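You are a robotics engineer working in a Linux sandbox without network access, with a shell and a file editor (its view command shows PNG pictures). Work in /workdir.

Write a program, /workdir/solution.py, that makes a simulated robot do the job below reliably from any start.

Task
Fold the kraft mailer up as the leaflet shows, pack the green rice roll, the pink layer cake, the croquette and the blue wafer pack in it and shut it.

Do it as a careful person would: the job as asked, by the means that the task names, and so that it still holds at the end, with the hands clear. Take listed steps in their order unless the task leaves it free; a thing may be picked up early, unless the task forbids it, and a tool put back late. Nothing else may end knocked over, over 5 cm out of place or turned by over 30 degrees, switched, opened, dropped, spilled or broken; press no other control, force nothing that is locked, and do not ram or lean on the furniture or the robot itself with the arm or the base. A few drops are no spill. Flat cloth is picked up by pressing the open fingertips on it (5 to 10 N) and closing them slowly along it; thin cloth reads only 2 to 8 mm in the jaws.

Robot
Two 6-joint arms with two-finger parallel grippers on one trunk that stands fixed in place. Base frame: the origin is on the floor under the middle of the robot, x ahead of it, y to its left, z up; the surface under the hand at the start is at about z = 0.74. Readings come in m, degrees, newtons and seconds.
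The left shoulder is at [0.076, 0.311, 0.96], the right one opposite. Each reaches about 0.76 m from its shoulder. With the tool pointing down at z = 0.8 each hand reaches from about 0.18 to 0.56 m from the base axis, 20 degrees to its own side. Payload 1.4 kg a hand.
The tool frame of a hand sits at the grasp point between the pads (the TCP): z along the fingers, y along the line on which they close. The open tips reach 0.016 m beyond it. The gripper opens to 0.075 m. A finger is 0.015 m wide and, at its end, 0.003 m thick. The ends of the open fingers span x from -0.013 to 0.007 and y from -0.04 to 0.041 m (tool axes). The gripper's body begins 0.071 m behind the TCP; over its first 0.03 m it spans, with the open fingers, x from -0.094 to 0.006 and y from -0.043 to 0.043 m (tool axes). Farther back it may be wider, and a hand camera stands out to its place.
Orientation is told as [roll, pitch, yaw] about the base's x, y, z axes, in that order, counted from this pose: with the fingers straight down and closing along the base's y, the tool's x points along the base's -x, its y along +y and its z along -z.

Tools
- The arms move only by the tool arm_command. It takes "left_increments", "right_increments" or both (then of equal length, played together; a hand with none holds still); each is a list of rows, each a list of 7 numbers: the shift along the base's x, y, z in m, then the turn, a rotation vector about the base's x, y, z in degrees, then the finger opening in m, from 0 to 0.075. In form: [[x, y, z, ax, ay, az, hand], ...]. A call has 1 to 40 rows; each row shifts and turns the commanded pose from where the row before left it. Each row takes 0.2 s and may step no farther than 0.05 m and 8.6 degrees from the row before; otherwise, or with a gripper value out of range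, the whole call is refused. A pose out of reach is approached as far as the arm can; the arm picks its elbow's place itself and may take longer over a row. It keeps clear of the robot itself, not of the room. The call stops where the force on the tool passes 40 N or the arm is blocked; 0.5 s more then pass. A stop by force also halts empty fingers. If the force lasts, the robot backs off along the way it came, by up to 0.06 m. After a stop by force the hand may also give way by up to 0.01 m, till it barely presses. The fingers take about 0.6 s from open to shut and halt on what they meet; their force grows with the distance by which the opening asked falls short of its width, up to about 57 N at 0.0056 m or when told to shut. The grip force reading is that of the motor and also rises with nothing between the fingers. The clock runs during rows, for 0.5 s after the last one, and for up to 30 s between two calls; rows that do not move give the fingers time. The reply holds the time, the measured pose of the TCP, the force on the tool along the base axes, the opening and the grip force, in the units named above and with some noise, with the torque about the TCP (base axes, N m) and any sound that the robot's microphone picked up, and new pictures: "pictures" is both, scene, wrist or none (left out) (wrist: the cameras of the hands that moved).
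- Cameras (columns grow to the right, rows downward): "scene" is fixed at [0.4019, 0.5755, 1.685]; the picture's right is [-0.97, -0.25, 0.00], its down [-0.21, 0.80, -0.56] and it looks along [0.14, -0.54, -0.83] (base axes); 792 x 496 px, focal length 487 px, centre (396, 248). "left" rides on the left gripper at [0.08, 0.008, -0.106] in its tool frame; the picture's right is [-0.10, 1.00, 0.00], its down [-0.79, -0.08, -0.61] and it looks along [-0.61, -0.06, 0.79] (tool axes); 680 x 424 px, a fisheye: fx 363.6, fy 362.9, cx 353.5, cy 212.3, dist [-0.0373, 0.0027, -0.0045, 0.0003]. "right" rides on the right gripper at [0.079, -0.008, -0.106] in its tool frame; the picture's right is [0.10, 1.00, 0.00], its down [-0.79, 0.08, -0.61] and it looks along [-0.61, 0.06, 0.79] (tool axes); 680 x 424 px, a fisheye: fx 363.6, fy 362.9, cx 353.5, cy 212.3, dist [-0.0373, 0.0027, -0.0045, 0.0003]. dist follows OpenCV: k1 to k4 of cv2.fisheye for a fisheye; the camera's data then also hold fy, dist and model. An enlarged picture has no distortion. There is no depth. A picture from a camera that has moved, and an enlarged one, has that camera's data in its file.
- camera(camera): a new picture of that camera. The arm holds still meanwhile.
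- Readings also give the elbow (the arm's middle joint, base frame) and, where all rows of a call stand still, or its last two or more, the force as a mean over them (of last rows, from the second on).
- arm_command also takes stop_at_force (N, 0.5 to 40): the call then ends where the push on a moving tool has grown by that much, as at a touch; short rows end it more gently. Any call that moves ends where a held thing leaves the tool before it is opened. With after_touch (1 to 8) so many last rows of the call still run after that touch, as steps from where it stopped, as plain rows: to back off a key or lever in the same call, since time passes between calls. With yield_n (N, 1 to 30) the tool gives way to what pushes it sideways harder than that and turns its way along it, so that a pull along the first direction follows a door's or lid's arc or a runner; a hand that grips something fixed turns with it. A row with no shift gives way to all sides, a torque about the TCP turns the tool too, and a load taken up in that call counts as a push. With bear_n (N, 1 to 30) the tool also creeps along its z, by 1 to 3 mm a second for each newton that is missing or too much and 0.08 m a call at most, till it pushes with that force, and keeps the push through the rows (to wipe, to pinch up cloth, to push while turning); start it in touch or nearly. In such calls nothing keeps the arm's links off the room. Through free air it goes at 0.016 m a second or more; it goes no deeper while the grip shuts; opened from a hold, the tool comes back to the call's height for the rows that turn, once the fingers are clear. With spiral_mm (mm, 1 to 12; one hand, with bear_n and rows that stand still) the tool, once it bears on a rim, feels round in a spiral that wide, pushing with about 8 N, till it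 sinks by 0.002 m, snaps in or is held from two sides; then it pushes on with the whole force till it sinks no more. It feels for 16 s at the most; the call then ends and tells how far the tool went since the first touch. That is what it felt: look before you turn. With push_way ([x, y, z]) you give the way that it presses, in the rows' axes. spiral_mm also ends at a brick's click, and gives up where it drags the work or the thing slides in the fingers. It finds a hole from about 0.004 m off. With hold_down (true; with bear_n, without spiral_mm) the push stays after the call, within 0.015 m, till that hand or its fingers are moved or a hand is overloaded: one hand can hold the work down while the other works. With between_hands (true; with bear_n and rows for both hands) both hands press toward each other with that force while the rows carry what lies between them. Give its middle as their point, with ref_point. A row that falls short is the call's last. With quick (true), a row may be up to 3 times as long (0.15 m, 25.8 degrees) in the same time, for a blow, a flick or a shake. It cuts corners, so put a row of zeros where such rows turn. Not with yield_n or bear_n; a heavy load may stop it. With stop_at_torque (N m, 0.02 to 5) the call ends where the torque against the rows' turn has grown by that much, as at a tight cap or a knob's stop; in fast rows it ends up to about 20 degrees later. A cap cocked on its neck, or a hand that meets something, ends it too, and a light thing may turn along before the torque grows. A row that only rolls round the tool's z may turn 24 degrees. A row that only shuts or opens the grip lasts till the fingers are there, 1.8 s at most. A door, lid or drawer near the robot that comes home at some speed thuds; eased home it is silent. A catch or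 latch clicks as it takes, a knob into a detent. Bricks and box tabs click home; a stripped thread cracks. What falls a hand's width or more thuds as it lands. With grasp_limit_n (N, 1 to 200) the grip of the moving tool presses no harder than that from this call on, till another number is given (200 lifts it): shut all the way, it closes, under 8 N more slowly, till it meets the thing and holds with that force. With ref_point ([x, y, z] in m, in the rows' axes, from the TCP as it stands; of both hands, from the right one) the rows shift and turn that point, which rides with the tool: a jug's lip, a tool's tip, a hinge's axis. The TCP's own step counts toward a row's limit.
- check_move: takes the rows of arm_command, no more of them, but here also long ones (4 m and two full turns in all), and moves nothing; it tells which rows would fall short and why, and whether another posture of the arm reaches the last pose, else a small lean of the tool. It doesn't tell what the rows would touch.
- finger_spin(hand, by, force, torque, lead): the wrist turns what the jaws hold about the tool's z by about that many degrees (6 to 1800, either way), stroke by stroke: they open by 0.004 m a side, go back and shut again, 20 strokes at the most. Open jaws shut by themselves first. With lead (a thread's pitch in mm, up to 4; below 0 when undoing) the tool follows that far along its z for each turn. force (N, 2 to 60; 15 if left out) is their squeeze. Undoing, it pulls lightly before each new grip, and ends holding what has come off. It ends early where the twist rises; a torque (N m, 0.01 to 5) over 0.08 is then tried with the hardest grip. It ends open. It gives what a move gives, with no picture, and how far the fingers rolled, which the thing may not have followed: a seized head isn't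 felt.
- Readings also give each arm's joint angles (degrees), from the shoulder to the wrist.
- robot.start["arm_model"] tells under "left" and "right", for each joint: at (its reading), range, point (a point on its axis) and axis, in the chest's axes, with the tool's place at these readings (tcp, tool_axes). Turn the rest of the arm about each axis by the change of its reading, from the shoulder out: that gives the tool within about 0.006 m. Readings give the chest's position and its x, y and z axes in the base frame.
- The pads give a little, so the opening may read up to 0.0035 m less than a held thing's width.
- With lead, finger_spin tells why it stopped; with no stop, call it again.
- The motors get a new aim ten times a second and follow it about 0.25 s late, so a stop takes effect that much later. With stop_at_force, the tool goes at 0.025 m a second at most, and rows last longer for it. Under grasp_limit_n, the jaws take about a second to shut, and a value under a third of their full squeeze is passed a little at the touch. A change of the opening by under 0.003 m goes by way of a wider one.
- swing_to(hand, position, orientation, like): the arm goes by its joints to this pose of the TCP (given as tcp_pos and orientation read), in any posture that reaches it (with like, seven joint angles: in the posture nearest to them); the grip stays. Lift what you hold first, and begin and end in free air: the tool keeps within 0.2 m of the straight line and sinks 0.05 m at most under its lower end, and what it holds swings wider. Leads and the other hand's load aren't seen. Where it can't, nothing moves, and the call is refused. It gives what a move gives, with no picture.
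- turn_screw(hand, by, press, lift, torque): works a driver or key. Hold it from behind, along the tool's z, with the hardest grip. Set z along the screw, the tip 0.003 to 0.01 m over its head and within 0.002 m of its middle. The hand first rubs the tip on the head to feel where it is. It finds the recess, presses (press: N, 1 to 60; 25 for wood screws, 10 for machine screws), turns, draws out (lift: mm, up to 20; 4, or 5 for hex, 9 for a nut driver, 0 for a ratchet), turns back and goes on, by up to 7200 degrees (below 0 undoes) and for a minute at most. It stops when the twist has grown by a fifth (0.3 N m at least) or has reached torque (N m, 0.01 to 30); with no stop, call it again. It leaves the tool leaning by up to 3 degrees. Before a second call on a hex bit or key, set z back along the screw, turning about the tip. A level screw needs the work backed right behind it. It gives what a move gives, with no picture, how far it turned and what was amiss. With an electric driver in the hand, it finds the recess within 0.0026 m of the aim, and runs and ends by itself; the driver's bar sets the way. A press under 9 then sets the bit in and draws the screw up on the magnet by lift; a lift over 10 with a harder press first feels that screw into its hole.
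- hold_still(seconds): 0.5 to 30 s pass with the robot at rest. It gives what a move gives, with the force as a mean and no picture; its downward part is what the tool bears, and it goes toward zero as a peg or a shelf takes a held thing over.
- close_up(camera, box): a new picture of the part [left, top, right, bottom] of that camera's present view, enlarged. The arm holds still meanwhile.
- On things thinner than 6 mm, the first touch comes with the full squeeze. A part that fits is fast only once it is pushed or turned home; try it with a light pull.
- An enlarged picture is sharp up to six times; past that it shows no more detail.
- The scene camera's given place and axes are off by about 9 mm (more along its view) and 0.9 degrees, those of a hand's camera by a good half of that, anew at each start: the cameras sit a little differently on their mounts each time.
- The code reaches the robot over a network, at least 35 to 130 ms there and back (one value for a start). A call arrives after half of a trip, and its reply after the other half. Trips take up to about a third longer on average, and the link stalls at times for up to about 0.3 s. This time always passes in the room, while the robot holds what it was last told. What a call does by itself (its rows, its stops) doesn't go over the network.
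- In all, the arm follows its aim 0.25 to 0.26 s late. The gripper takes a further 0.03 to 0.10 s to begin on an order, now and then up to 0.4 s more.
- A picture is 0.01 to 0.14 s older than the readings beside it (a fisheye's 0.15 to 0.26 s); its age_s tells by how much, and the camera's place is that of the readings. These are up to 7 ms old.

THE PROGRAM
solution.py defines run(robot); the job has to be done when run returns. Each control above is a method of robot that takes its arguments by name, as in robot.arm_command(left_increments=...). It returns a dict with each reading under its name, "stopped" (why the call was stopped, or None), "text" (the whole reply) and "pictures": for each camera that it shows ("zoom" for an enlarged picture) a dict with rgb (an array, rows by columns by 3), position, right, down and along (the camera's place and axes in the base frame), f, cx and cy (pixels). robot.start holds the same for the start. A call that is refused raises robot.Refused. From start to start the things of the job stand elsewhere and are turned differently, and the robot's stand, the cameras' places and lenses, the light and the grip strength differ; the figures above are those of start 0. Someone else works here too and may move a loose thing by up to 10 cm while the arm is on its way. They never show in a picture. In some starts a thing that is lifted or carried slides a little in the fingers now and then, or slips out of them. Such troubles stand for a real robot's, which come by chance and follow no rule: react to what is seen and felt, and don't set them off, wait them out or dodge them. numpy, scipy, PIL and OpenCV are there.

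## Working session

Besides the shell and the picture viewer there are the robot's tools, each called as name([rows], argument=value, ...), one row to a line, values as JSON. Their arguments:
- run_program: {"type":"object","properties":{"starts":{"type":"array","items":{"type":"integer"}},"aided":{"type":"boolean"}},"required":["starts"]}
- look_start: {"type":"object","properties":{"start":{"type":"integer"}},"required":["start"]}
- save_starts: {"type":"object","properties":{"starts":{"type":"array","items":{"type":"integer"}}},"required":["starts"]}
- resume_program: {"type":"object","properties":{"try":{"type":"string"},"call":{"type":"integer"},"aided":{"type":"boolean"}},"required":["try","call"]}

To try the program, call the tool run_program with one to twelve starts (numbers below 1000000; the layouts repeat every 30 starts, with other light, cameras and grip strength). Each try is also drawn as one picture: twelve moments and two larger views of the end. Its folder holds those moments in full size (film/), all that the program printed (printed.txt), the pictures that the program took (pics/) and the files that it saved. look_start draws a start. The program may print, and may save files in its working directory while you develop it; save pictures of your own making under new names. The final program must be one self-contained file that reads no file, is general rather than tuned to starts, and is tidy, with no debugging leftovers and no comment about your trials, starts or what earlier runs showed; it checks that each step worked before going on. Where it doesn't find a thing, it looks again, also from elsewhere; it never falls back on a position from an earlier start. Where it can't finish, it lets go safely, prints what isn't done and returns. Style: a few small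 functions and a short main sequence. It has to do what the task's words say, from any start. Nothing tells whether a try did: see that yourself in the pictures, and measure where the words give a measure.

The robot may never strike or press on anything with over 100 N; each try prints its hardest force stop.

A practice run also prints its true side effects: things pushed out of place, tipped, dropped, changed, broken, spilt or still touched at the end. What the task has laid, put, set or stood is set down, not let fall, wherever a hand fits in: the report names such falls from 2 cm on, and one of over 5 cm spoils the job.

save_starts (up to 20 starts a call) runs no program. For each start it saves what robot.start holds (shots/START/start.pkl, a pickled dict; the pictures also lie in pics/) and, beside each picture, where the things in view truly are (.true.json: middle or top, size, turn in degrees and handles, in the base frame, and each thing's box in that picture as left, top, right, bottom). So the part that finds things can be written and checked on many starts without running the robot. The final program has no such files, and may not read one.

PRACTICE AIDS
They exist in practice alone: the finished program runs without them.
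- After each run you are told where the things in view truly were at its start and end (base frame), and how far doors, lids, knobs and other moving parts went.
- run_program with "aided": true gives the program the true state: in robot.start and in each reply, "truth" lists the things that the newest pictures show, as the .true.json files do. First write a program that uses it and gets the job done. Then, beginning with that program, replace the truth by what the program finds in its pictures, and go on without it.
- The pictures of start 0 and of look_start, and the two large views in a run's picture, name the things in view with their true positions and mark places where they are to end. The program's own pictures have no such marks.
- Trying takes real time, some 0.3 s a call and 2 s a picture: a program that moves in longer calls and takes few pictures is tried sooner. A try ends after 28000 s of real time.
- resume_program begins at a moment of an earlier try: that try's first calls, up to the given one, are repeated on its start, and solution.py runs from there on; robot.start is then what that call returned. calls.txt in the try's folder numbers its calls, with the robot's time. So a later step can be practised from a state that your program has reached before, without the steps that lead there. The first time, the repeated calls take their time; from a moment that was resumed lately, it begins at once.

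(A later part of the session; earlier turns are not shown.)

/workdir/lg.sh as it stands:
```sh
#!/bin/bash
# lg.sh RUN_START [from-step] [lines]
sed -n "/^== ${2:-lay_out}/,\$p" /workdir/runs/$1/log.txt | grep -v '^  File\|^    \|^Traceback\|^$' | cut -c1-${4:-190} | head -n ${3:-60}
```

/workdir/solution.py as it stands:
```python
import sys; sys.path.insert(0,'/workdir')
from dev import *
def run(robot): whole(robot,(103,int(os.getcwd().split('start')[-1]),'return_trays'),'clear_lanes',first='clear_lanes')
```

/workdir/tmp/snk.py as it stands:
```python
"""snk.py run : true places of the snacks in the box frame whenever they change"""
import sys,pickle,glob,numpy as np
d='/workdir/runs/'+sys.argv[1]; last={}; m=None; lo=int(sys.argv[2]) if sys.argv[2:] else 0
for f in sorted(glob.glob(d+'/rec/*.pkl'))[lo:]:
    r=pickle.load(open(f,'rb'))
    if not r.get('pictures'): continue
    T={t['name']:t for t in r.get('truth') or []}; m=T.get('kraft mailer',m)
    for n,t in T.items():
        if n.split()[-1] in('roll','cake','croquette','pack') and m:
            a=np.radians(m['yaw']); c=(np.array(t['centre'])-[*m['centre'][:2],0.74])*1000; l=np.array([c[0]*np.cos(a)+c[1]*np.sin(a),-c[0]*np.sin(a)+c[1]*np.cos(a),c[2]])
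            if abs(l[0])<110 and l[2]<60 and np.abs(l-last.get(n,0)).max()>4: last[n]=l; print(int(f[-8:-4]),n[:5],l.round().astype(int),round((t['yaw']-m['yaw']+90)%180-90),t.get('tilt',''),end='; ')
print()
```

resume_program(try="103_start89", call=464, aided=true)

```text
start 89: the program ran to its end; ended at 733 s after 40 calls; force stops 0; side effects: none; picture: runs/106_start89/film.png
truly, at the start (base frame, m): kraft mailer middle [0.375, -0.038, 0.741], turned -103.0 degrees; green rice roll middle [0.408, 0.37, 0.754], turned 106.0 degrees; kraft mailer inside top [0.379, -0.039, 0.742], turned -103.0 degrees; pink layer cake middle [0.33, 0.353, 0.754], turned 97.0 degrees; croquette middle [0.596, -0.406, 0.754], turned -125.0 degrees; blue wafer pack middle [0.664, -0.449, 0.753], turned -116.0 degrees; snack tray middle [0.369, 0.361, 0.745], turned 102.0 degrees; guava juice bottle middle [0.4, 0.84, 0.794], turned -115.0 degrees; kraft mailer right inner wall middle [0.333, -0.223, 0.741], turned to 0.0 degrees (shut 90.0, open 0.0); snack tray middle [0.63, -0.428, 0.745], turned -122.0 degrees; kraft mailer right wall top middle [0.34, -0.191, 0.741], turned to 0.0 degrees (shut 90.0, open 0.0); kraft mailer left inner wall middle [0.417, 0.146, 0.741], turned to 0.0 degrees (shut 90.0, open 0.0); kraft mailer right outer wall middle [0.348, -0.158, 0.741], turned to -0.0 degrees (shut 90.0, open 0.0); kraft mailer left wall top middle [0.41, 0.114, 0.741], turned to 0.0 degrees (shut 90.0, open 0.0); kraft mailer right back ear middle [0.435, -0.17, 0.741], turned to 0.0 degrees (shut 90.0, open 0.0); guava juice bottle middle [0.31, 0.92, 0.794], turned -65.0 degrees
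truly, at the end (base frame, m): kraft mailer middle [0.45, -0.045, 0.741], turned -94.0 degrees; green rice roll middle [0.476, -0.002, 0.756], turned 88.0 degrees; kraft mailer inside top [0.454, -0.045, 0.742], turned -94.0 degrees; pink layer cake middle [0.427, 0.004, 0.752], turned -93.0 degrees; croquette middle [0.488, -0.071, 0.752], turned -101.0 degrees; blue wafer pack middle [0.44, -0.061, 0.751], turned -97.0 degrees; kraft mailer right lid wing middle [0.5, -0.156, 0.861], turned to 0.5 degrees (shut 90.0, open 0.0); kraft mailer right wall top middle [0.444, -0.135, 0.803], turned to 88.3 degrees (shut 90.0, open 0.0); kraft mailer left lid wing middle [0.516, 0.057, 0.861], turned to 0.6 degrees (shut 90.0, open 0.0); kraft mailer right front ear middle [0.411, -0.132, 0.771], turned to 89.5 degrees (shut 90.0, open 0.0); kraft mailer left wall top middle [0.457, 0.044, 0.803], turned to 86.9 degrees (shut 90.0, open 0.0); kraft mailer right outer wall middle [0.443, -0.137, 0.772], turned to 89.6 degrees (shut 90.0, open 0.0); kraft mailer right inner wall middle [0.444, -0.132, 0.773], turned to 91.6 degrees (shut 90.0, open 0.0); kraft mailer left front ear middle [0.424, 0.047, 0.771], turned to 89.5 degrees (shut 90.0, open 0.0); kraft mailer right back ear middle [0.475, -0.137, 0.77], turned to 89.5 degrees (shut 90.0, open 0.0); kraft mailer left outer wall middle [0.457, 0.047, 0.772], turned to 89.6 degrees (shut 90.0, open 0.0)
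truly, parts that move: kraft mailer right inner wall turns from 90 (shut) to 0 (open) degrees: 0 at the start, 0 to 91.7 on the way, 91.6 at the end; kraft mailer right wall top turns from 90 (shut) to 0 (open) degrees: 0 at the start, 0 to 88.4 on the way, 88.3 at the end; kraft mailer left inner wall turns from 90 (shut) to 0 (open) degrees: 0 at the start, 0 to 92.4 on the way, 92.4 at the end; kraft mailer right outer wall turns from 90 (shut) to 0 (open) degrees: -0 at the start, -0 to 89.6 on the way, 89.6 at the end; kraft mailer left wall top turns from 90 (shut) to 0 (open) degrees: 0 at the start, 0 to 87.3 on the way, 86.9 at the end; kraft mailer right back ear turns from 90 (shut) to 0 (open) degrees: 0 at the start, 0 to 89.5 on the way, 89.5 at the end; kraft mailer left lid wing turns from 90 (shut) to 0 (open) degrees: 0.6 at the start, 0.6 to 0.6 on the way, 0.6 at the end; kraft mailer right lid wing turns from 90 (shut) to 0 (open) degrees: 0.5 at the start, 0.5 to 0.5 on the way, 0.5 at the end
DONE
```

```bash
cd /workdir; r=$(ls runs | tail -1); ./lg.sh $r clear_lanes 14 150; python tmp/snk.py $r
```

```text
== clear_lanes 464
467 r161 0.97 E(448,7,270) T-E(-0,3,1)
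lanes left [[95.0, -62.0, 3.0, 22.0], [77.0, -50.0, -27.0, 21.0]]
479 r175 0.71>0.96 JUMP {'y': -20, 'yaw': -3} E(453,-14,267) T-E(-0,3,1)
lanes left [[93.0, -60.0, 3.0, 22.0], [77.0, -50.0, -27.0, 21.0]]
491 r160 0.98 E(453,-32,267) T-E(0,3,0)
lanes left [[90.0, -57.0, 13.0, 22.0], [75.0, -48.0, -26.0, 21.0]]
503 l106 0.97 E(453,-40,265) T-E(-3,-5,1) lid -2/1 beL 90/100
lanes right [[57.0, 24.0, 39.0, 22.0], [49.0, 17.0, -8.0, 19.0]]
== end 504
467 green [-53   3  16] 0 90; 467 pink  [-47 -26  12] 1 0; 467 croqu [23 40 12] -7 0; 467 blue  [ 12 -11  11] 5 0; 491 green [-50  13  16] 1 90; 503 green [-45  23  16] 2 90; 503 blue  [17 -9 11] -3 0; 
```

```bash
cd /workdir; ls; wc -l src/*.py; cat build.py; cat res.sh; cat tmp/stub.py
```

```text
__pycache__
build.py
chk.py
dev.py
hist.py
kin.py
lg.sh
lib.py
mont.py
ov.sh
pics
reach.py
res.sh
rooms.py
rp.py
rr.py
runs
shots
solution.py
src
start0
t1.py
t10.py
t11.py
t12.py
t13.py
t14.py
t15.py
t16.py
t17.py
t2.py
t3.py
t4.py
t5.py
t6.py
t7.py
t8.py
t9.py
tmp
tools.py
vis0.py
  138 src/a_geom.py
  143 src/b_card.py
  288 src/c_belief.py
  222 src/d_rig.py
   55 src/e_find.py
   73 src/f_flat.py
  279 src/g_walls.py
  202 src/h_sides.py
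  304 src/i_pack.py
  163 src/j_lid.py
   50 src/k_main.py
 1917 total
"""src/*.py -> solution.py without the development lines"""
import glob,re,ast,sys
parts=[]
for f in sorted(glob.glob('/workdir/src/*.py')):
    parts.append('\n'.join(l for l in open(f).read().split('\n') if not l.rstrip().endswith('#D')).strip('\n'))
s='\n\n\n'.join(parts)+'\n'
s=re.sub(r'\n{4,}','\n\n\n',s); ast.parse(s)
assert 'peek(' not in s and not re.search(r'(?<![.\w])log\(',s)
out=sys.argv[1] if sys.argv[1:] else '/workdir/solution.py'
open(out,'w').write(s); print(len(s.split('\n')),'lines; longest',max(map(len,s.split('\n'))))
#!/bin/bash
# res.sh RUN step [last]  -> solution.py resumes that run at that step
cat > /workdir/solution.py <<F
import sys; sys.path.insert(0,'/workdir')
from dev import *
def run(robot): whole(robot,($1,int(os.getcwd().split('start')[-1]),'$2'),${3:+'$3'})
F
grep -H "== $2 " /workdir/runs/$(printf %03d $1)_*/log.txt | sed 's/.*runs.//; s/.log.txt:==//' | tr '\n' ';'
import sys; sys.path.insert(0,'/workdir')
from dev import *
def run(robot): whole(robot)
```

```bash
cd /workdir; cat src/k_main.py; ls src
```

```text
# ---------------------------------------------------------------- the job

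STEPS = (look_round, lay_out, crease_front, raise_back, turn_round, raise_front, first_ears, second_ears, first_side,
         second_side, centre_box, pack, clear_lanes, return_trays, right_wing, left_wing, tuck_in, shut_lid)


def let_go(rig):
    """Open both hands, draw them back and up, and see how the mailer stands."""
    troubles = Failed, rig.robot.Refused
    for name, hand in rig.hands.items():
        tip, axes = hand.pose()
        back = np.clip(0.93 - tip[2], 0, 0.08)
        with suppress(*troubles):
            rig.move({name: [(tip, axes, max(hand.opening, 0.012) + 0.012)]}, grasp_limit_n=200, rest=2)
            rig.move({name: [(tip + back * (0.4 * UP - axes[:, 2]), None, None)]}, speed=0.015)
    rig.holds.clear()
    for name in HANDS:
        with suppress(*troubles):
            rig.park(name)
    card = rig.belief.card()
    unrolled = [side for side in 'LR' if card.angle['inner ' + side] < 75]
    loose = [crease for crease in CREASES if crease.startswith(('front', 'back') if unrolled else ('lid', 'tuck', 'wing'))]
    guesses = [dict(zip(side_creases(side), angles)) for side in unrolled for angles in (SPRUNG, (90, 90, 90))]
    for crease in loose:
        rig.belief.doubt(crease, 4)
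    rig.look(*HANDS, 'scene', mm=8, unsure=loose, guesses=guesses, lost=True)


def attempt(rig, step):
    """Do a step, letting go and starting it afresh if it goes wrong. Returns what was wrong in the end, or None."""
    for _ in range(3):
        try:
            return step(rig)
        except (Failed, rig.robot.Refused) as error:
            trouble = error
            log('RETRY', step.__name__, error)  #D
            let_go(rig)
    return trouble


def run(robot):
    rig = Rig(robot)
    for k, step in enumerate(STEPS):
        trouble = attempt(rig, step)
        if trouble:
            print(f'Stopped: {trouble}. Not done:', ', '.join(s.__name__.replace('_', ' ') for s in STEPS[k:]))
            return
    print('The mailer is folded, packed and shut.')
a_geom.py
b_card.py
c_belief.py
d_rig.py
e_find.py
f_flat.py
g_walls.py
h_sides.py
i_pack.py
j_lid.py
k_main.py
```

```bash
cd /workdir; cat src/a_geom.py src/b_card.py src/d_rig.py
```

```text
"""Fold the kraft mailer, pack the four snacks in it and shut it.

Lengths on the mailer are in millimetres in its own frame: u along the front wall, v from the
front wall towards the lid, z up from the table. All else is in metres in the robot's base frame.
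"""
import re
from contextlib import suppress

import cv2
import numpy as np
from scipy.spatial.transform import Rotation

TABLE = 0.74
HANDS = ('left', 'right')
SIDE = {'left': 1, 'right': -1}
AHEAD, LEFT, UP = np.eye(3)
DOWN = np.diag([-1.0, 1.0, -1.0])
TIP = 0.016


class Failed(Exception):
    """A step could not be brought off."""


# ---------------------------------------------------------------- geometry

def turn(vector):
    return Rotation.from_rotvec(np.asarray(vector, float)).as_matrix()


def spin(axis, degrees):
    axis = np.asarray(axis, float)
    return turn(axis / np.linalg.norm(axis) * np.radians(degrees))


def rotvec(matrix):
    return Rotation.from_matrix(matrix).as_rotvec()


def unit(v):
    v = np.asarray(v, float)
    return v / (np.linalg.norm(v, axis=-1, keepdims=True) + 1e-12)


def wrap(degrees):
    return (degrees + 180.0) % 360.0 - 180.0


def leaning(way, degrees):
    """The direction that leans from the vertical towards a level way by so much."""
    return UP * np.cos(np.radians(degrees)) + unit(way) * np.sin(np.radians(degrees))


def tool_axes(wrist, camera):
    """The tool's axes when, seen from the fingertips, the wrist and the hand camera lie in these directions."""
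    z = -unit(wrist)
    x = unit(camera - (camera @ z) * z)
    return np.array([x, np.cross(z, x), z]).T


def project(cam, points):
    d = np.asarray(points) - cam['position']
    x, y, z = d @ cam['right'], d @ cam['down'], d @ cam['along']
    if cam.get('model') == 'fisheye':
        r = np.hypot(x, y) + 1e-12
        t = np.arctan2(r, z)
        scale = t * np.polyval([*cam['dist'][::-1], 1.0], np.minimum(t * t, 2.0)) / r
    else:
        scale = 1.0 / np.maximum(z, 1e-3)
    return np.stack([cam['cx'] + cam['f'] * x * scale, cam['cy'] + cam.get('fy', cam['f']) * y * scale], -1)


def rays(cam, pixels):
    pixels = np.asarray(pixels, float)
    x = (pixels[..., 0] - cam['cx']) / cam['f']
    y = (pixels[..., 1] - cam['cy']) / cam.get('fy', cam['f'])
    z = np.ones_like(x)
    if cam.get('model') == 'fisheye':
        t = d = np.hypot(x, y) + 1e-12
        for _ in range(8):
            t = d / np.polyval([*cam['dist'][::-1], 1.0], t * t)
        x, y, z = x / d * np.sin(t), y / d * np.sin(t), np.cos(t)
    return unit(np.stack([x, y, z], -1) @ np.array([cam['right'], cam['down'], cam['along']]))


def on_plane(cam, pixels, z):
    d = rays(cam, pixels)
    return cam['position'] + d * ((z - cam['position'][2]) / np.minimum(d[..., 2:], -1e-3))


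def sample(image, pixels):
    """Bilinear values of a picture at pixel places of any shape; zero outside it."""
    xy = np.asarray(pixels, np.float32)
    flat = xy.reshape(-1, 2) - 0.5
    flat = np.concatenate([flat, np.zeros((-len(flat) % 512 or 512, 2), np.float32)]).reshape(-1, 512, 2)
    values = cv2.remap(image, flat, None, cv2.INTER_LINEAR, borderMode=cv2.BORDER_CONSTANT)
    return values.reshape((-1,) + image.shape[2:])[:xy.size // 2].reshape(xy.shape[:-1] + image.shape[2:])


class Chain:
    """The kinematics of one arm."""
    JOINTS = [0, 1, 3, 4, 5, 6]

    def __init__(self, model, chest):
        self.zero = np.radians(model['at'])[self.JOINTS]
        self.limits = np.radians(model['range'])[self.JOINTS]
        self.limits[2, 0] = np.radians(15)
        self.points = np.array(model['point'])[self.JOINTS] + chest
        self.axes = unit(np.array(model['axis'])[self.JOINTS])
        self.tcp = np.array(model['tcp']) + chest
        self.tool = Rotation.from_matrix(np.array(model['tool_axes']).T).as_matrix()

    def forward(self, q):
        """TCP, tool axes, and a point on and the direction of each joint's axis."""
        R, t, points, axes = np.eye(3), np.zeros(3), [], []
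        for point, axis, r in zip(self.points, self.axes, turn(self.axes * (q - self.zero)[:, None])):
            points.append(R @ point + t)
            axes.append(R @ axis)
            t, R = R @ (point - r @ point) + t, R @ r
        return R @ self.tcp + t, R @ self.tool, np.array(points), np.array(axes)

    def jacobian(self, q, point):
        _, _, points, axes = self.forward(q)
        return np.vstack([np.cross(axes, point - points).T, axes.T])

    def inverse(self, p, R, q):
        """Joint angles for a pose, searched from q, and by how far they miss it."""
        for _ in range(50):
            p0, R0, points, axes = self.forward(q)
            error = np.r_[p - p0, 0.2 * rotvec(R @ R0.T)]
            if np.linalg.norm(error) < 2e-5:
                break
            J = np.vstack([np.cross(axes, p0 - points).T, 0.2 * axes.T])
            step = np.linalg.solve(J.T @ J + 1e-4 * np.eye(6), J.T @ error)
            q = np.clip(q + step * min(1.0, 0.4 / (np.abs(step).max() + 1e-12)), *self.limits.T)
        return q, np.linalg.norm(error)


# ---------------------------------------------------------------- the mailer

def mirrored(half):
    return half + [(-u, v) for u, v in half[::-1] if u]


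def die_cut():
    """Each panel's parent, a point on its crease, the way it points from there, and its outline."""
    panels = {
        'base': (None, (0, 0), (0, 1), mirrored([(91.7, -58), (91.7, 58)])),
        'front': ('base', (0, -58), (0, -1),
                  mirrored([(0, -108.5), (5, -109.5), (9.2, -113.6), (11, -118.9), (89.4, -118.9), (89.4, -58)])),
        'back': ('base', (0, 58), (0, 1), mirrored([(89.4, 58), (89.4, 120)])),
        'lid': ('back', (0, 120), (0, 1), mirrored([(83.3, 120), (83.3, 233.8)])),
        'tuck': ('lid', (0, 233.8), (0, 1),
                 mirrored([(79.5, 233.8), (79.5, 267), (78, 276.5), (72.6, 284.6), (65.9, 289.1), (58.2, 290.7)])),
    }
    ear = [(89.4, 59.7), (139, 59.7), (142.8, 64), (142.8, 101.7), (118, 115.8), (89.4, 117.8)]
    for s, side in ((-1, 'L'), (1, 'R')):
        for name, parent, outline in (
                ('front ear', 'front', [(u, -v) for u, v in ear]),
                ('back ear', 'back', ear),
                ('outer', 'base', [(91.7, -58), (153.7, -58), (153.7, 58), (91.7, 58)]),
                ('top', 'outer ' + side, [(153.7, -55.5), (158.6, -55.3), (158.6, 55.3), (153.7, 55.5)]),
                ('inner', 'top ' + side, [(158.6, -55.3), (218.2, -52.3), (218.2, -41), (220.2, -40), (220.2, -21),
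                                          (218.2, -20), (218.2, 20), (220.2, 21), (220.2, 40), (218.2, 41),
                                          (218.2, 52.3), (158.6, 55.3)]),
                ('wing', 'lid', [(83.3, 122.2), (92, 123.3), (100.4, 127), (110.2, 134), (121, 145.4),
                                 (129.2, 156.4), (137.3, 169.5), (137.3, 209.5), (83.3, 229.5)])):
            panels[f'{name} {side}'] = (parent, (s * outline[0][0], 0), (s, 0), [(s * u, v) for u, v in outline])
    return panels


PANELS = die_cut()
NAMES = list(PANELS)
CREASES = NAMES[1:]
HALF_CARD = 0.0008
HUB = (0, 56)


def rim_samples(step=6.0):
    """Points along every panel's rim in the flat blank, their outward directions, and their panels."""
    points, normals, owners = [], [], []
    for k, (_, _, _, outline) in enumerate(PANELS.values()):
        corners = np.array(outline, float)
        sense = np.sign(cv2.contourArea(corners.astype(np.float32), True))
        for a, b in zip(corners, np.roll(corners, -1, 0)):
            n = int(np.linalg.norm(b - a) / step + 0.4)
            for i in range(n):
                points.append([*(a + (b - a) * (i + 0.5) / n), 0.0])
                normals.append(sense * unit([b[1] - a[1], a[0] - b[0], 0.0]))
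                owners.append(k)
    return np.array(points) / 1000, np.array(normals), np.array(owners)


def panel_map():
    """The number of the panel at each half millimetre of the flat blank, or -1."""
    image = np.full((1200, 1200), -1, np.int16)
    for k, (_, _, _, outline) in enumerate(PANELS.values()):
        cv2.fillPoly(image, [np.round((np.array(outline) + 300) * 2).astype(np.int32)], k)
    return image


def lineage():
    """Which creases carry which panels."""
    table = np.zeros((len(NAMES), len(CREASES)), bool)
    for k, name in enumerate(NAMES):
        while name != 'base':
            table[k, CREASES.index(name)] = True
            name = PANELS[name][0]
    return table


RIM, RIM_OUT, RIM_PANEL = rim_samples()
PANEL_MAP = panel_map()
CARRIES = lineage()


class Card:
    """The mailer at a given place (x, y, yaw) with given crease angles, in radians."""

    def __init__(self, state):
        self.origin = np.array([state[0], state[1], TABLE])
        self.yaw = np.degrees(state[2])
        self.axes = turn(UP * state[2])
        self.angle = dict(zip(CREASES, np.degrees(state[3:])))
        R, t, self.pivots, self.hinges = [self.axes], [self.origin + UP * HALF_CARD], [], []
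        for name, angle in zip(CREASES, state[3:]):
            parent, point, way, _ = PANELS[name]
            k = NAMES.index(parent)
            point, axis = np.array([*point, 0.0]) / 1000, np.array([way[1], -way[0], 0.0])
            r = turn(axis * angle)
            self.pivots.append(R[k] @ point + t[k])
            self.hinges.append(R[k] @ axis)
            R.append(R[k] @ r)
            t.append(self.pivots[-1] - R[-1] @ point)
        self.R, self.t = np.array(R), np.array(t)

    def at(self, u, v, z):
        return self.origin + self.axes @ np.array([u, v, z]) / 1000

    def way(self, u, v):
        return self.axes @ unit([u, v, 0])

    def local(self, point):
        return 1000 * (point - self.origin) @ self.axes

    def near(self, x, y, yaw):
        return np.linalg.norm(self.origin[:2] - [x, y]) < 0.03 and abs(wrap(self.yaw - yaw)) < 10

    def on(self, panel, u, v, lift=0.0):
        """Where a point of the flat blank now is; lift is towards the panel's inner face."""
        k = NAMES.index(panel)
        return self.R[k] @ np.array([u, v, lift]) / 1000 + self.t[k]

    def rim(self):
        R = self.R[RIM_PANEL]
        return (np.einsum('nij,nj->ni', R, RIM) + self.t[RIM_PANEL], np.einsum('nij,nj->ni', R, RIM_OUT), R[:, :, 2])

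    def clears(self, tip, axes, margin=0.012):
        """Whether the body and the camera of a gripper in this pose stay clear of the mailer."""
        rim = (self.rim()[0] - tip) @ axes
        return not (np.abs(rim - [0.003, 0, -0.16]) < np.array([0.097, 0.043, 0.073]) + margin).all(1).any()

    def hit(self, eye, directions):
        """The first panel that each ray meets (-1 for none), and how far off."""
        eyes = np.einsum('kji,kj->ki', self.R, eye - self.t)
        d = np.einsum('kji,nj->kni', self.R, directions)
        reach = -eyes[:, None, 2] / np.where(np.abs(d[..., 2]) < 1e-9, 1e-9, d[..., 2])
        cell = np.clip((eyes[:, None, :2] + reach[..., None] * d[..., :2]) * 2000 + 600.5, 0, 1199).astype(int)
        inside = (PANEL_MAP[cell[..., 1], cell[..., 0]] == np.arange(len(NAMES))[:, None]) & (reach > 0)
        reach = np.where(inside, reach, np.inf)
        return np.where(inside.any(0), reach.argmin(0), -1), reach.min(0)

    def motion(self, points, panels):
        """How points of the given panels move with the place and with each crease."""
        J = np.zeros((len(points), 3 + len(CREASES), 3))
        J[:, 0, 0] = J[:, 1, 1] = 1.0
        J[:, 2] = np.cross(UP, points - self.origin)
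        J[:, 3:] = np.cross(self.hinges, points[:, None] - np.array(self.pivots)) * CARRIES[panels][..., None]
        return J


# ---------------------------------------------------------------- moving

class Hand:
    """One arm's readings and the pose that it was last told."""
    LAG = np.radians([0.18, 0.45, 0.42, 0.35, 0.22, 0.22])
    STIFFNESS = np.array([80.0, 80.0, 80.0, 40.0, 12.0, 15.0])
    push = np.zeros(3)

    def __init__(self, name, belief, reply):
        self.name, self.belief, self.chain = name, belief, belief.chains[name]
        self.sense = np.zeros(6)
        self.read(reply)
        self.told_opening = float(np.clip(self.opening, 0, 0.075))
        self.settle()

    def read(self, reply):
        self.q = np.radians(reply[self.name + '_joint angles'])[Chain.JOINTS]
        self.tcp = np.array(reply[self.name + '_tcp_pos'])
        self.tool = Rotation.from_euler('xyz', reply[self.name + '_orientation'], degrees=True).as_matrix() @ DOWN
        self.force = np.array(reply[self.name + '_wrist_force'])  #D
        self.opening, self.squeeze = reply[self.name + '_gripper_width'], reply[self.name + '_grip_force']

    def settle(self):
        """Take it that the arm has been told to stay where it is."""
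        self.told, self.push = (self.tcp, self.tool), np.zeros(3)
        self.aim = self.pose()
        self.aim_q = self.q + self.belief.joint_error(self.name, self.posture())

    def take_back(self, rows, metres, degrees):
        """The first of these last rows fell short by so much and the others were not played. Returns the way lost."""
        goal, (p, R) = self.told[0], self.told
        for row in np.array(rows)[:0:-1]:
            p, R = p - row[:3], turn(-np.radians(row[3:6])) @ R
        self.settle()
        self.told = p - metres * unit(rows[0][:3]), turn(-np.radians(degrees) * unit(rows[0][3:6])) @ R
        return np.linalg.norm(goal - self.told[0])

    def posture(self):
        return np.array([self.q, self.sense])

    def pose(self):
        """Where the point between the fingertips truly is, and the tool's axes."""
        R, t = self.belief.correction(self.name, self.posture())
        return R @ (self.tcp + TIP * self.tool[:, 2]) + t, R @ self.tool

    def reaches(self, tip, R, stretch=0.495):
        """Whether the arm takes this pose with some play left in its joints and the wrist no farther out than so."""
        q, miss = self.chain.inverse(tip - TIP * R[:, 2], R, self.chain.zero)
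        points = self.chain.forward(q)[2]
        spare = np.minimum(q - self.chain.limits[:, 0], self.chain.limits[:, 1] - q).min()
        return miss < 1e-3 and spare > 0.07 and np.linalg.norm(points[3] - points[1]) < stretch

    def within_reach(self, tip, R, stretch=0.475):
        """These axes, leaned towards the shoulder as far as the arm needs to reach tip with a bent elbow."""
        across = np.cross(UP, self.chain.points[1] - tip)
        leaned = (spin(across, lean) @ R for lean in range(0, 66, 3))
        return next((axes for axes in leaned if self.reaches(tip, axes, stretch)), R)

    def steer(self, tip, R, push):
        """The TCP pose to ask for so that the fingertips truly come to tip and push there with a force."""
        q, miss = self.chain.inverse(tip - TIP * R[:, 2], R, self.aim_q)
        if miss > 0.08:
            raise Failed(f'the {self.name} hand cannot reach where it is needed')
        self.sense = np.clip(self.sense + (q - self.aim_q) / np.radians(0.25), -1, 1)
        self.aim, self.aim_q, self.push = (tip, R), q, push
        self.miss = miss  #D
        lean = push @ self.chain.jacobian(q, tip)[:3] / self.STIFFNESS
        q = q - self.belief.joint_error(self.name, np.array([q, self.sense])) + self.sense * self.LAG + lean
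        return self.chain.forward(np.clip(q, *self.chain.limits.T))[:2]

    def row(self, tip, R, opening, push):
        """The row of arm_command that takes the hand there from where it was last told to be."""
        p, R = self.steer(tip, R, push)
        shift, angle = p - self.told[0], np.degrees(rotvec(R @ self.told[1].T))
        cut = min(1.0, 0.049 / (np.linalg.norm(shift) + 1e-9), 8.5 / (np.linalg.norm(angle) + 1e-9))
        self.told = (self.told[0] + cut * shift, turn(np.radians(cut * angle)) @ self.told[1])
        self.told_opening = float(np.clip(opening, 0, 0.075))
        return [*map(float, cut * shift), *map(float, cut * angle), self.told_opening]


class Rig:
    """The robot, moved by where its fingertips are truly to go."""
    clicks = 0
    moving = False

    def __init__(self, robot):
        self.robot = robot
        start = robot.start
        self.belief = Belief({h: Chain(start['arm_model'][h], np.array(start['chest position'])) for h in HANDS})
        self.hands = {h: Hand(h, self.belief, start) for h in HANDS}
        self.gains = {camera: white_balance(picture) for camera, picture in start['pictures'].items()}
        self.holds, self.packed, self.strokes_back = {}, set(), []
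        self.room = (-0.3, 0.3)
        self.lid_hand, self.front_hand = HANDS

    def station(self, half, reach):
        """The x, y and bearing of the place nearest the robot's middle that has so much free table to each side."""
        right, left = self.room
        half = min(half, (left - right) / 2)
        y = np.clip(0.0, right + half, left - half)
        return reach - y * y, y, 95 * y

    def wait(self, seconds):
        self.take(self.robot.hold_still(seconds=seconds))
        self.moving = False

    def take(self, reply):
        for hand in self.hands.values():
            hand.read(reply)
        self.reply = reply  #D
        self.clicks += sum(line.count('click') for line in reply['text'].split('\n') if line.startswith('heard'))
        return reply

    def picture(self, camera):
        """A new picture, taken with the arms at rest since a picture is older than the readings beside it."""
        if self.moving:
            self.wait(0.5)
        picture = dict(self.robot.camera(camera=camera)['pictures'][camera], camera=camera)
        picture['rgb'] = np.clip(picture['rgb'] * self.gains[camera] + 0.5, 0, 255).astype(np.uint8)
        if camera in HANDS:
            picture['posture'] = self.hands[camera].posture()
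        return picture

    def plan(self, goals, speed, turning):
        """The rows, played together, that lead each named hand straight to its (tip, axes, opening, push)."""
        legs, count = {}, 1
        for name, goal in goals.items():
            hand = self.hands[name]
            tip, R, opening, push = (*goal, np.zeros(3))[:4]
            tip, R = hand.aim[0] if tip is None else tip, hand.aim[1] if R is None else R
            swing = rotvec(R @ hand.aim[1].T)
            shift = tip - TIP * R[:, 2] - hand.aim[0] + TIP * hand.aim[1][:, 2]
            count = max(count, np.linalg.norm(shift) / speed, np.degrees(np.linalg.norm(swing)) / turning,
                        np.linalg.norm(push - hand.push) / 5.0)
            legs[name] = (*hand.aim, hand.told_opening, hand.push, tip, swing,
                          hand.told_opening if opening is None else opening, push)
        return [{name: self.hands[name].row(tip0 + s * (tip - tip0), turn(s * swing) @ R0,
                                            opening0 + s * (opening - opening0), push0 + s * (push - push0))
                 for name, (tip0, R0, opening0, push0, tip, swing, opening, push) in legs.items()}
                for s in np.linspace(0, 1, 1 + int(np.ceil(count - 1e-6)))[1:]]

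    def move(self, paths, speed=0.03, turning=7.5, rest=0, **options):
        """Lead each named hand through its list of (tip, axes, opening, push); None keeps what it had.

        The lists are played together. speed and turning are the most for one row.
        """
        rows, legs, before = [], [], {name: dict(vars(self.hands[name])) for name in paths}
        try:
            for k in range(max(len(path) for path in paths.values())):
                rows += self.plan({name: path[min(k, len(path) - 1)] for name, path in paths.items()}, speed, turning)
                legs += [k] * (len(rows) - len(legs))
        except Failed:
            for name in paths:
                vars(self.hands[name]).update(before[name])
            raise
        rows += [{name: [0.0] * 6 + row[6:] for name, row in rows[-1].items()}] * rest
        self.moving = True
        for first in range(0, len(rows), 40):
            chunk = {name + '_increments': [row[name] for row in rows[first:first + 40]] for name in paths}
            reply = self.take(self.robot.arm_command(**chunk, pictures='none', **options))
            short = re.findall(r'(left|right) hand out of reach.*?row (\d+).*?short by ([\d.]+) m and ([\d.]+)', reply['text'])
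            if not reply['stopped'] and not short:
                continue
            last = first + int(re.search(r'row (\d+)|$', reply['stopped'] or 'row ' + short[0][1]).group(1) or 1) - 1
            leg = legs[min(last, len(legs) - 1)]
            for name in paths:
                self.hands[name].told_opening = rows[last][name][6]
            if reply['stopped']:
                for hand in self.hands.values():
                    hand.settle()
                if 'left the tool' not in reply['stopped']:
                    raise Failed('a hand was stopped on its way')
            else:
                leg, lost = leg + 1, {name: (float(m), float(degrees)) for name, _, m, degrees in short}
                off = max(self.hands[name].take_back([row[name] for row in rows[last:]], *lost.get(name, (0, 0)))
                          for name in paths)
                if leg > legs[-1]:
                    if off > 0.035:
                        raise Failed('a hand could not get to where it is needed')
                    return
            return self.move({name: path[min(leg, len(path) - 1):] for name, path in paths.items()},
                             speed, turning, rest, **options)

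    def travel(self, goals):
        """Go straight through free air to a (tip, axes, opening) each, turning the way that the joints allow."""
        paths = {}
        for name, (tip, R, opening) in goals.items():
            hand = self.hands[name]
            q = hand.chain.inverse(tip - TIP * R[:, 2], R, hand.chain.zero)[0]
            count = 1 + int(np.abs(q - hand.aim_q).max() / np.radians(60))
            paths[name] = [(hand.aim[0] + s * (tip - hand.aim[0]), hand.chain.forward(hand.aim_q + s * (q - hand.aim_q))[1],
                            opening) for s in np.arange(1, count) / count] + [(tip, R, opening)]
        self.move(paths, speed=0.045)

    def look(self, *cameras, mm=2.0, unsure=(), guesses=(), lost=False):
        """Bring the belief up to date with new pictures, and return the mailer as it now is."""
        self.belief.loosen(mm, mm / 2)
        self.belief.update([self.picture(camera) for camera in cameras], unsure, guesses, lost)
        return self.belief.card()

    def park(self, *names, x=0.36):
        """Raise hands beside the mailer, with their cameras on it."""
        y = self.belief.card().origin[1]
        self.travel({name: (np.array([x, y + SIDE[name] * 0.25, 0.95]), tool_axes(UP, SIDE[name] * LEFT), 0.075)
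                     for name in names})

    def press_on(self, name, point, axes, force):
        """Set a hand's shut fingertips down on a point and keep them pressing there."""
        self.travel({name: (point + UP * 0.1, axes, 0.0)})
        self.move({name: [(point + UP * 0.012, None, None)]}, speed=0.045)
        self.move({name: [(point - UP * 0.006, None, None)]}, speed=0.004)
        self.move({name: [(point, None, None, -force * UP)]})

    def lift_off(self, name, height=0.1):
        tip = self.hands[name].pose()[0]
        self.move({name: [(tip, None, None), (tip + UP * height, None, None)]}, speed=0.04)

    def riding(self, name, panel):
        """A function that gives, for any state of the mailer, the hand's pose if it keeps its place on a panel."""
        card, k, (tip, axes) = self.belief.card(), NAMES.index(panel), self.hands[name].aim
        tip, axes = (tip - card.t[k]) @ card.R[k], card.R[k].T @ axes
        return lambda card: (card.R[k] @ tip + card.t[k], card.R[k] @ axes, 0.0)
```

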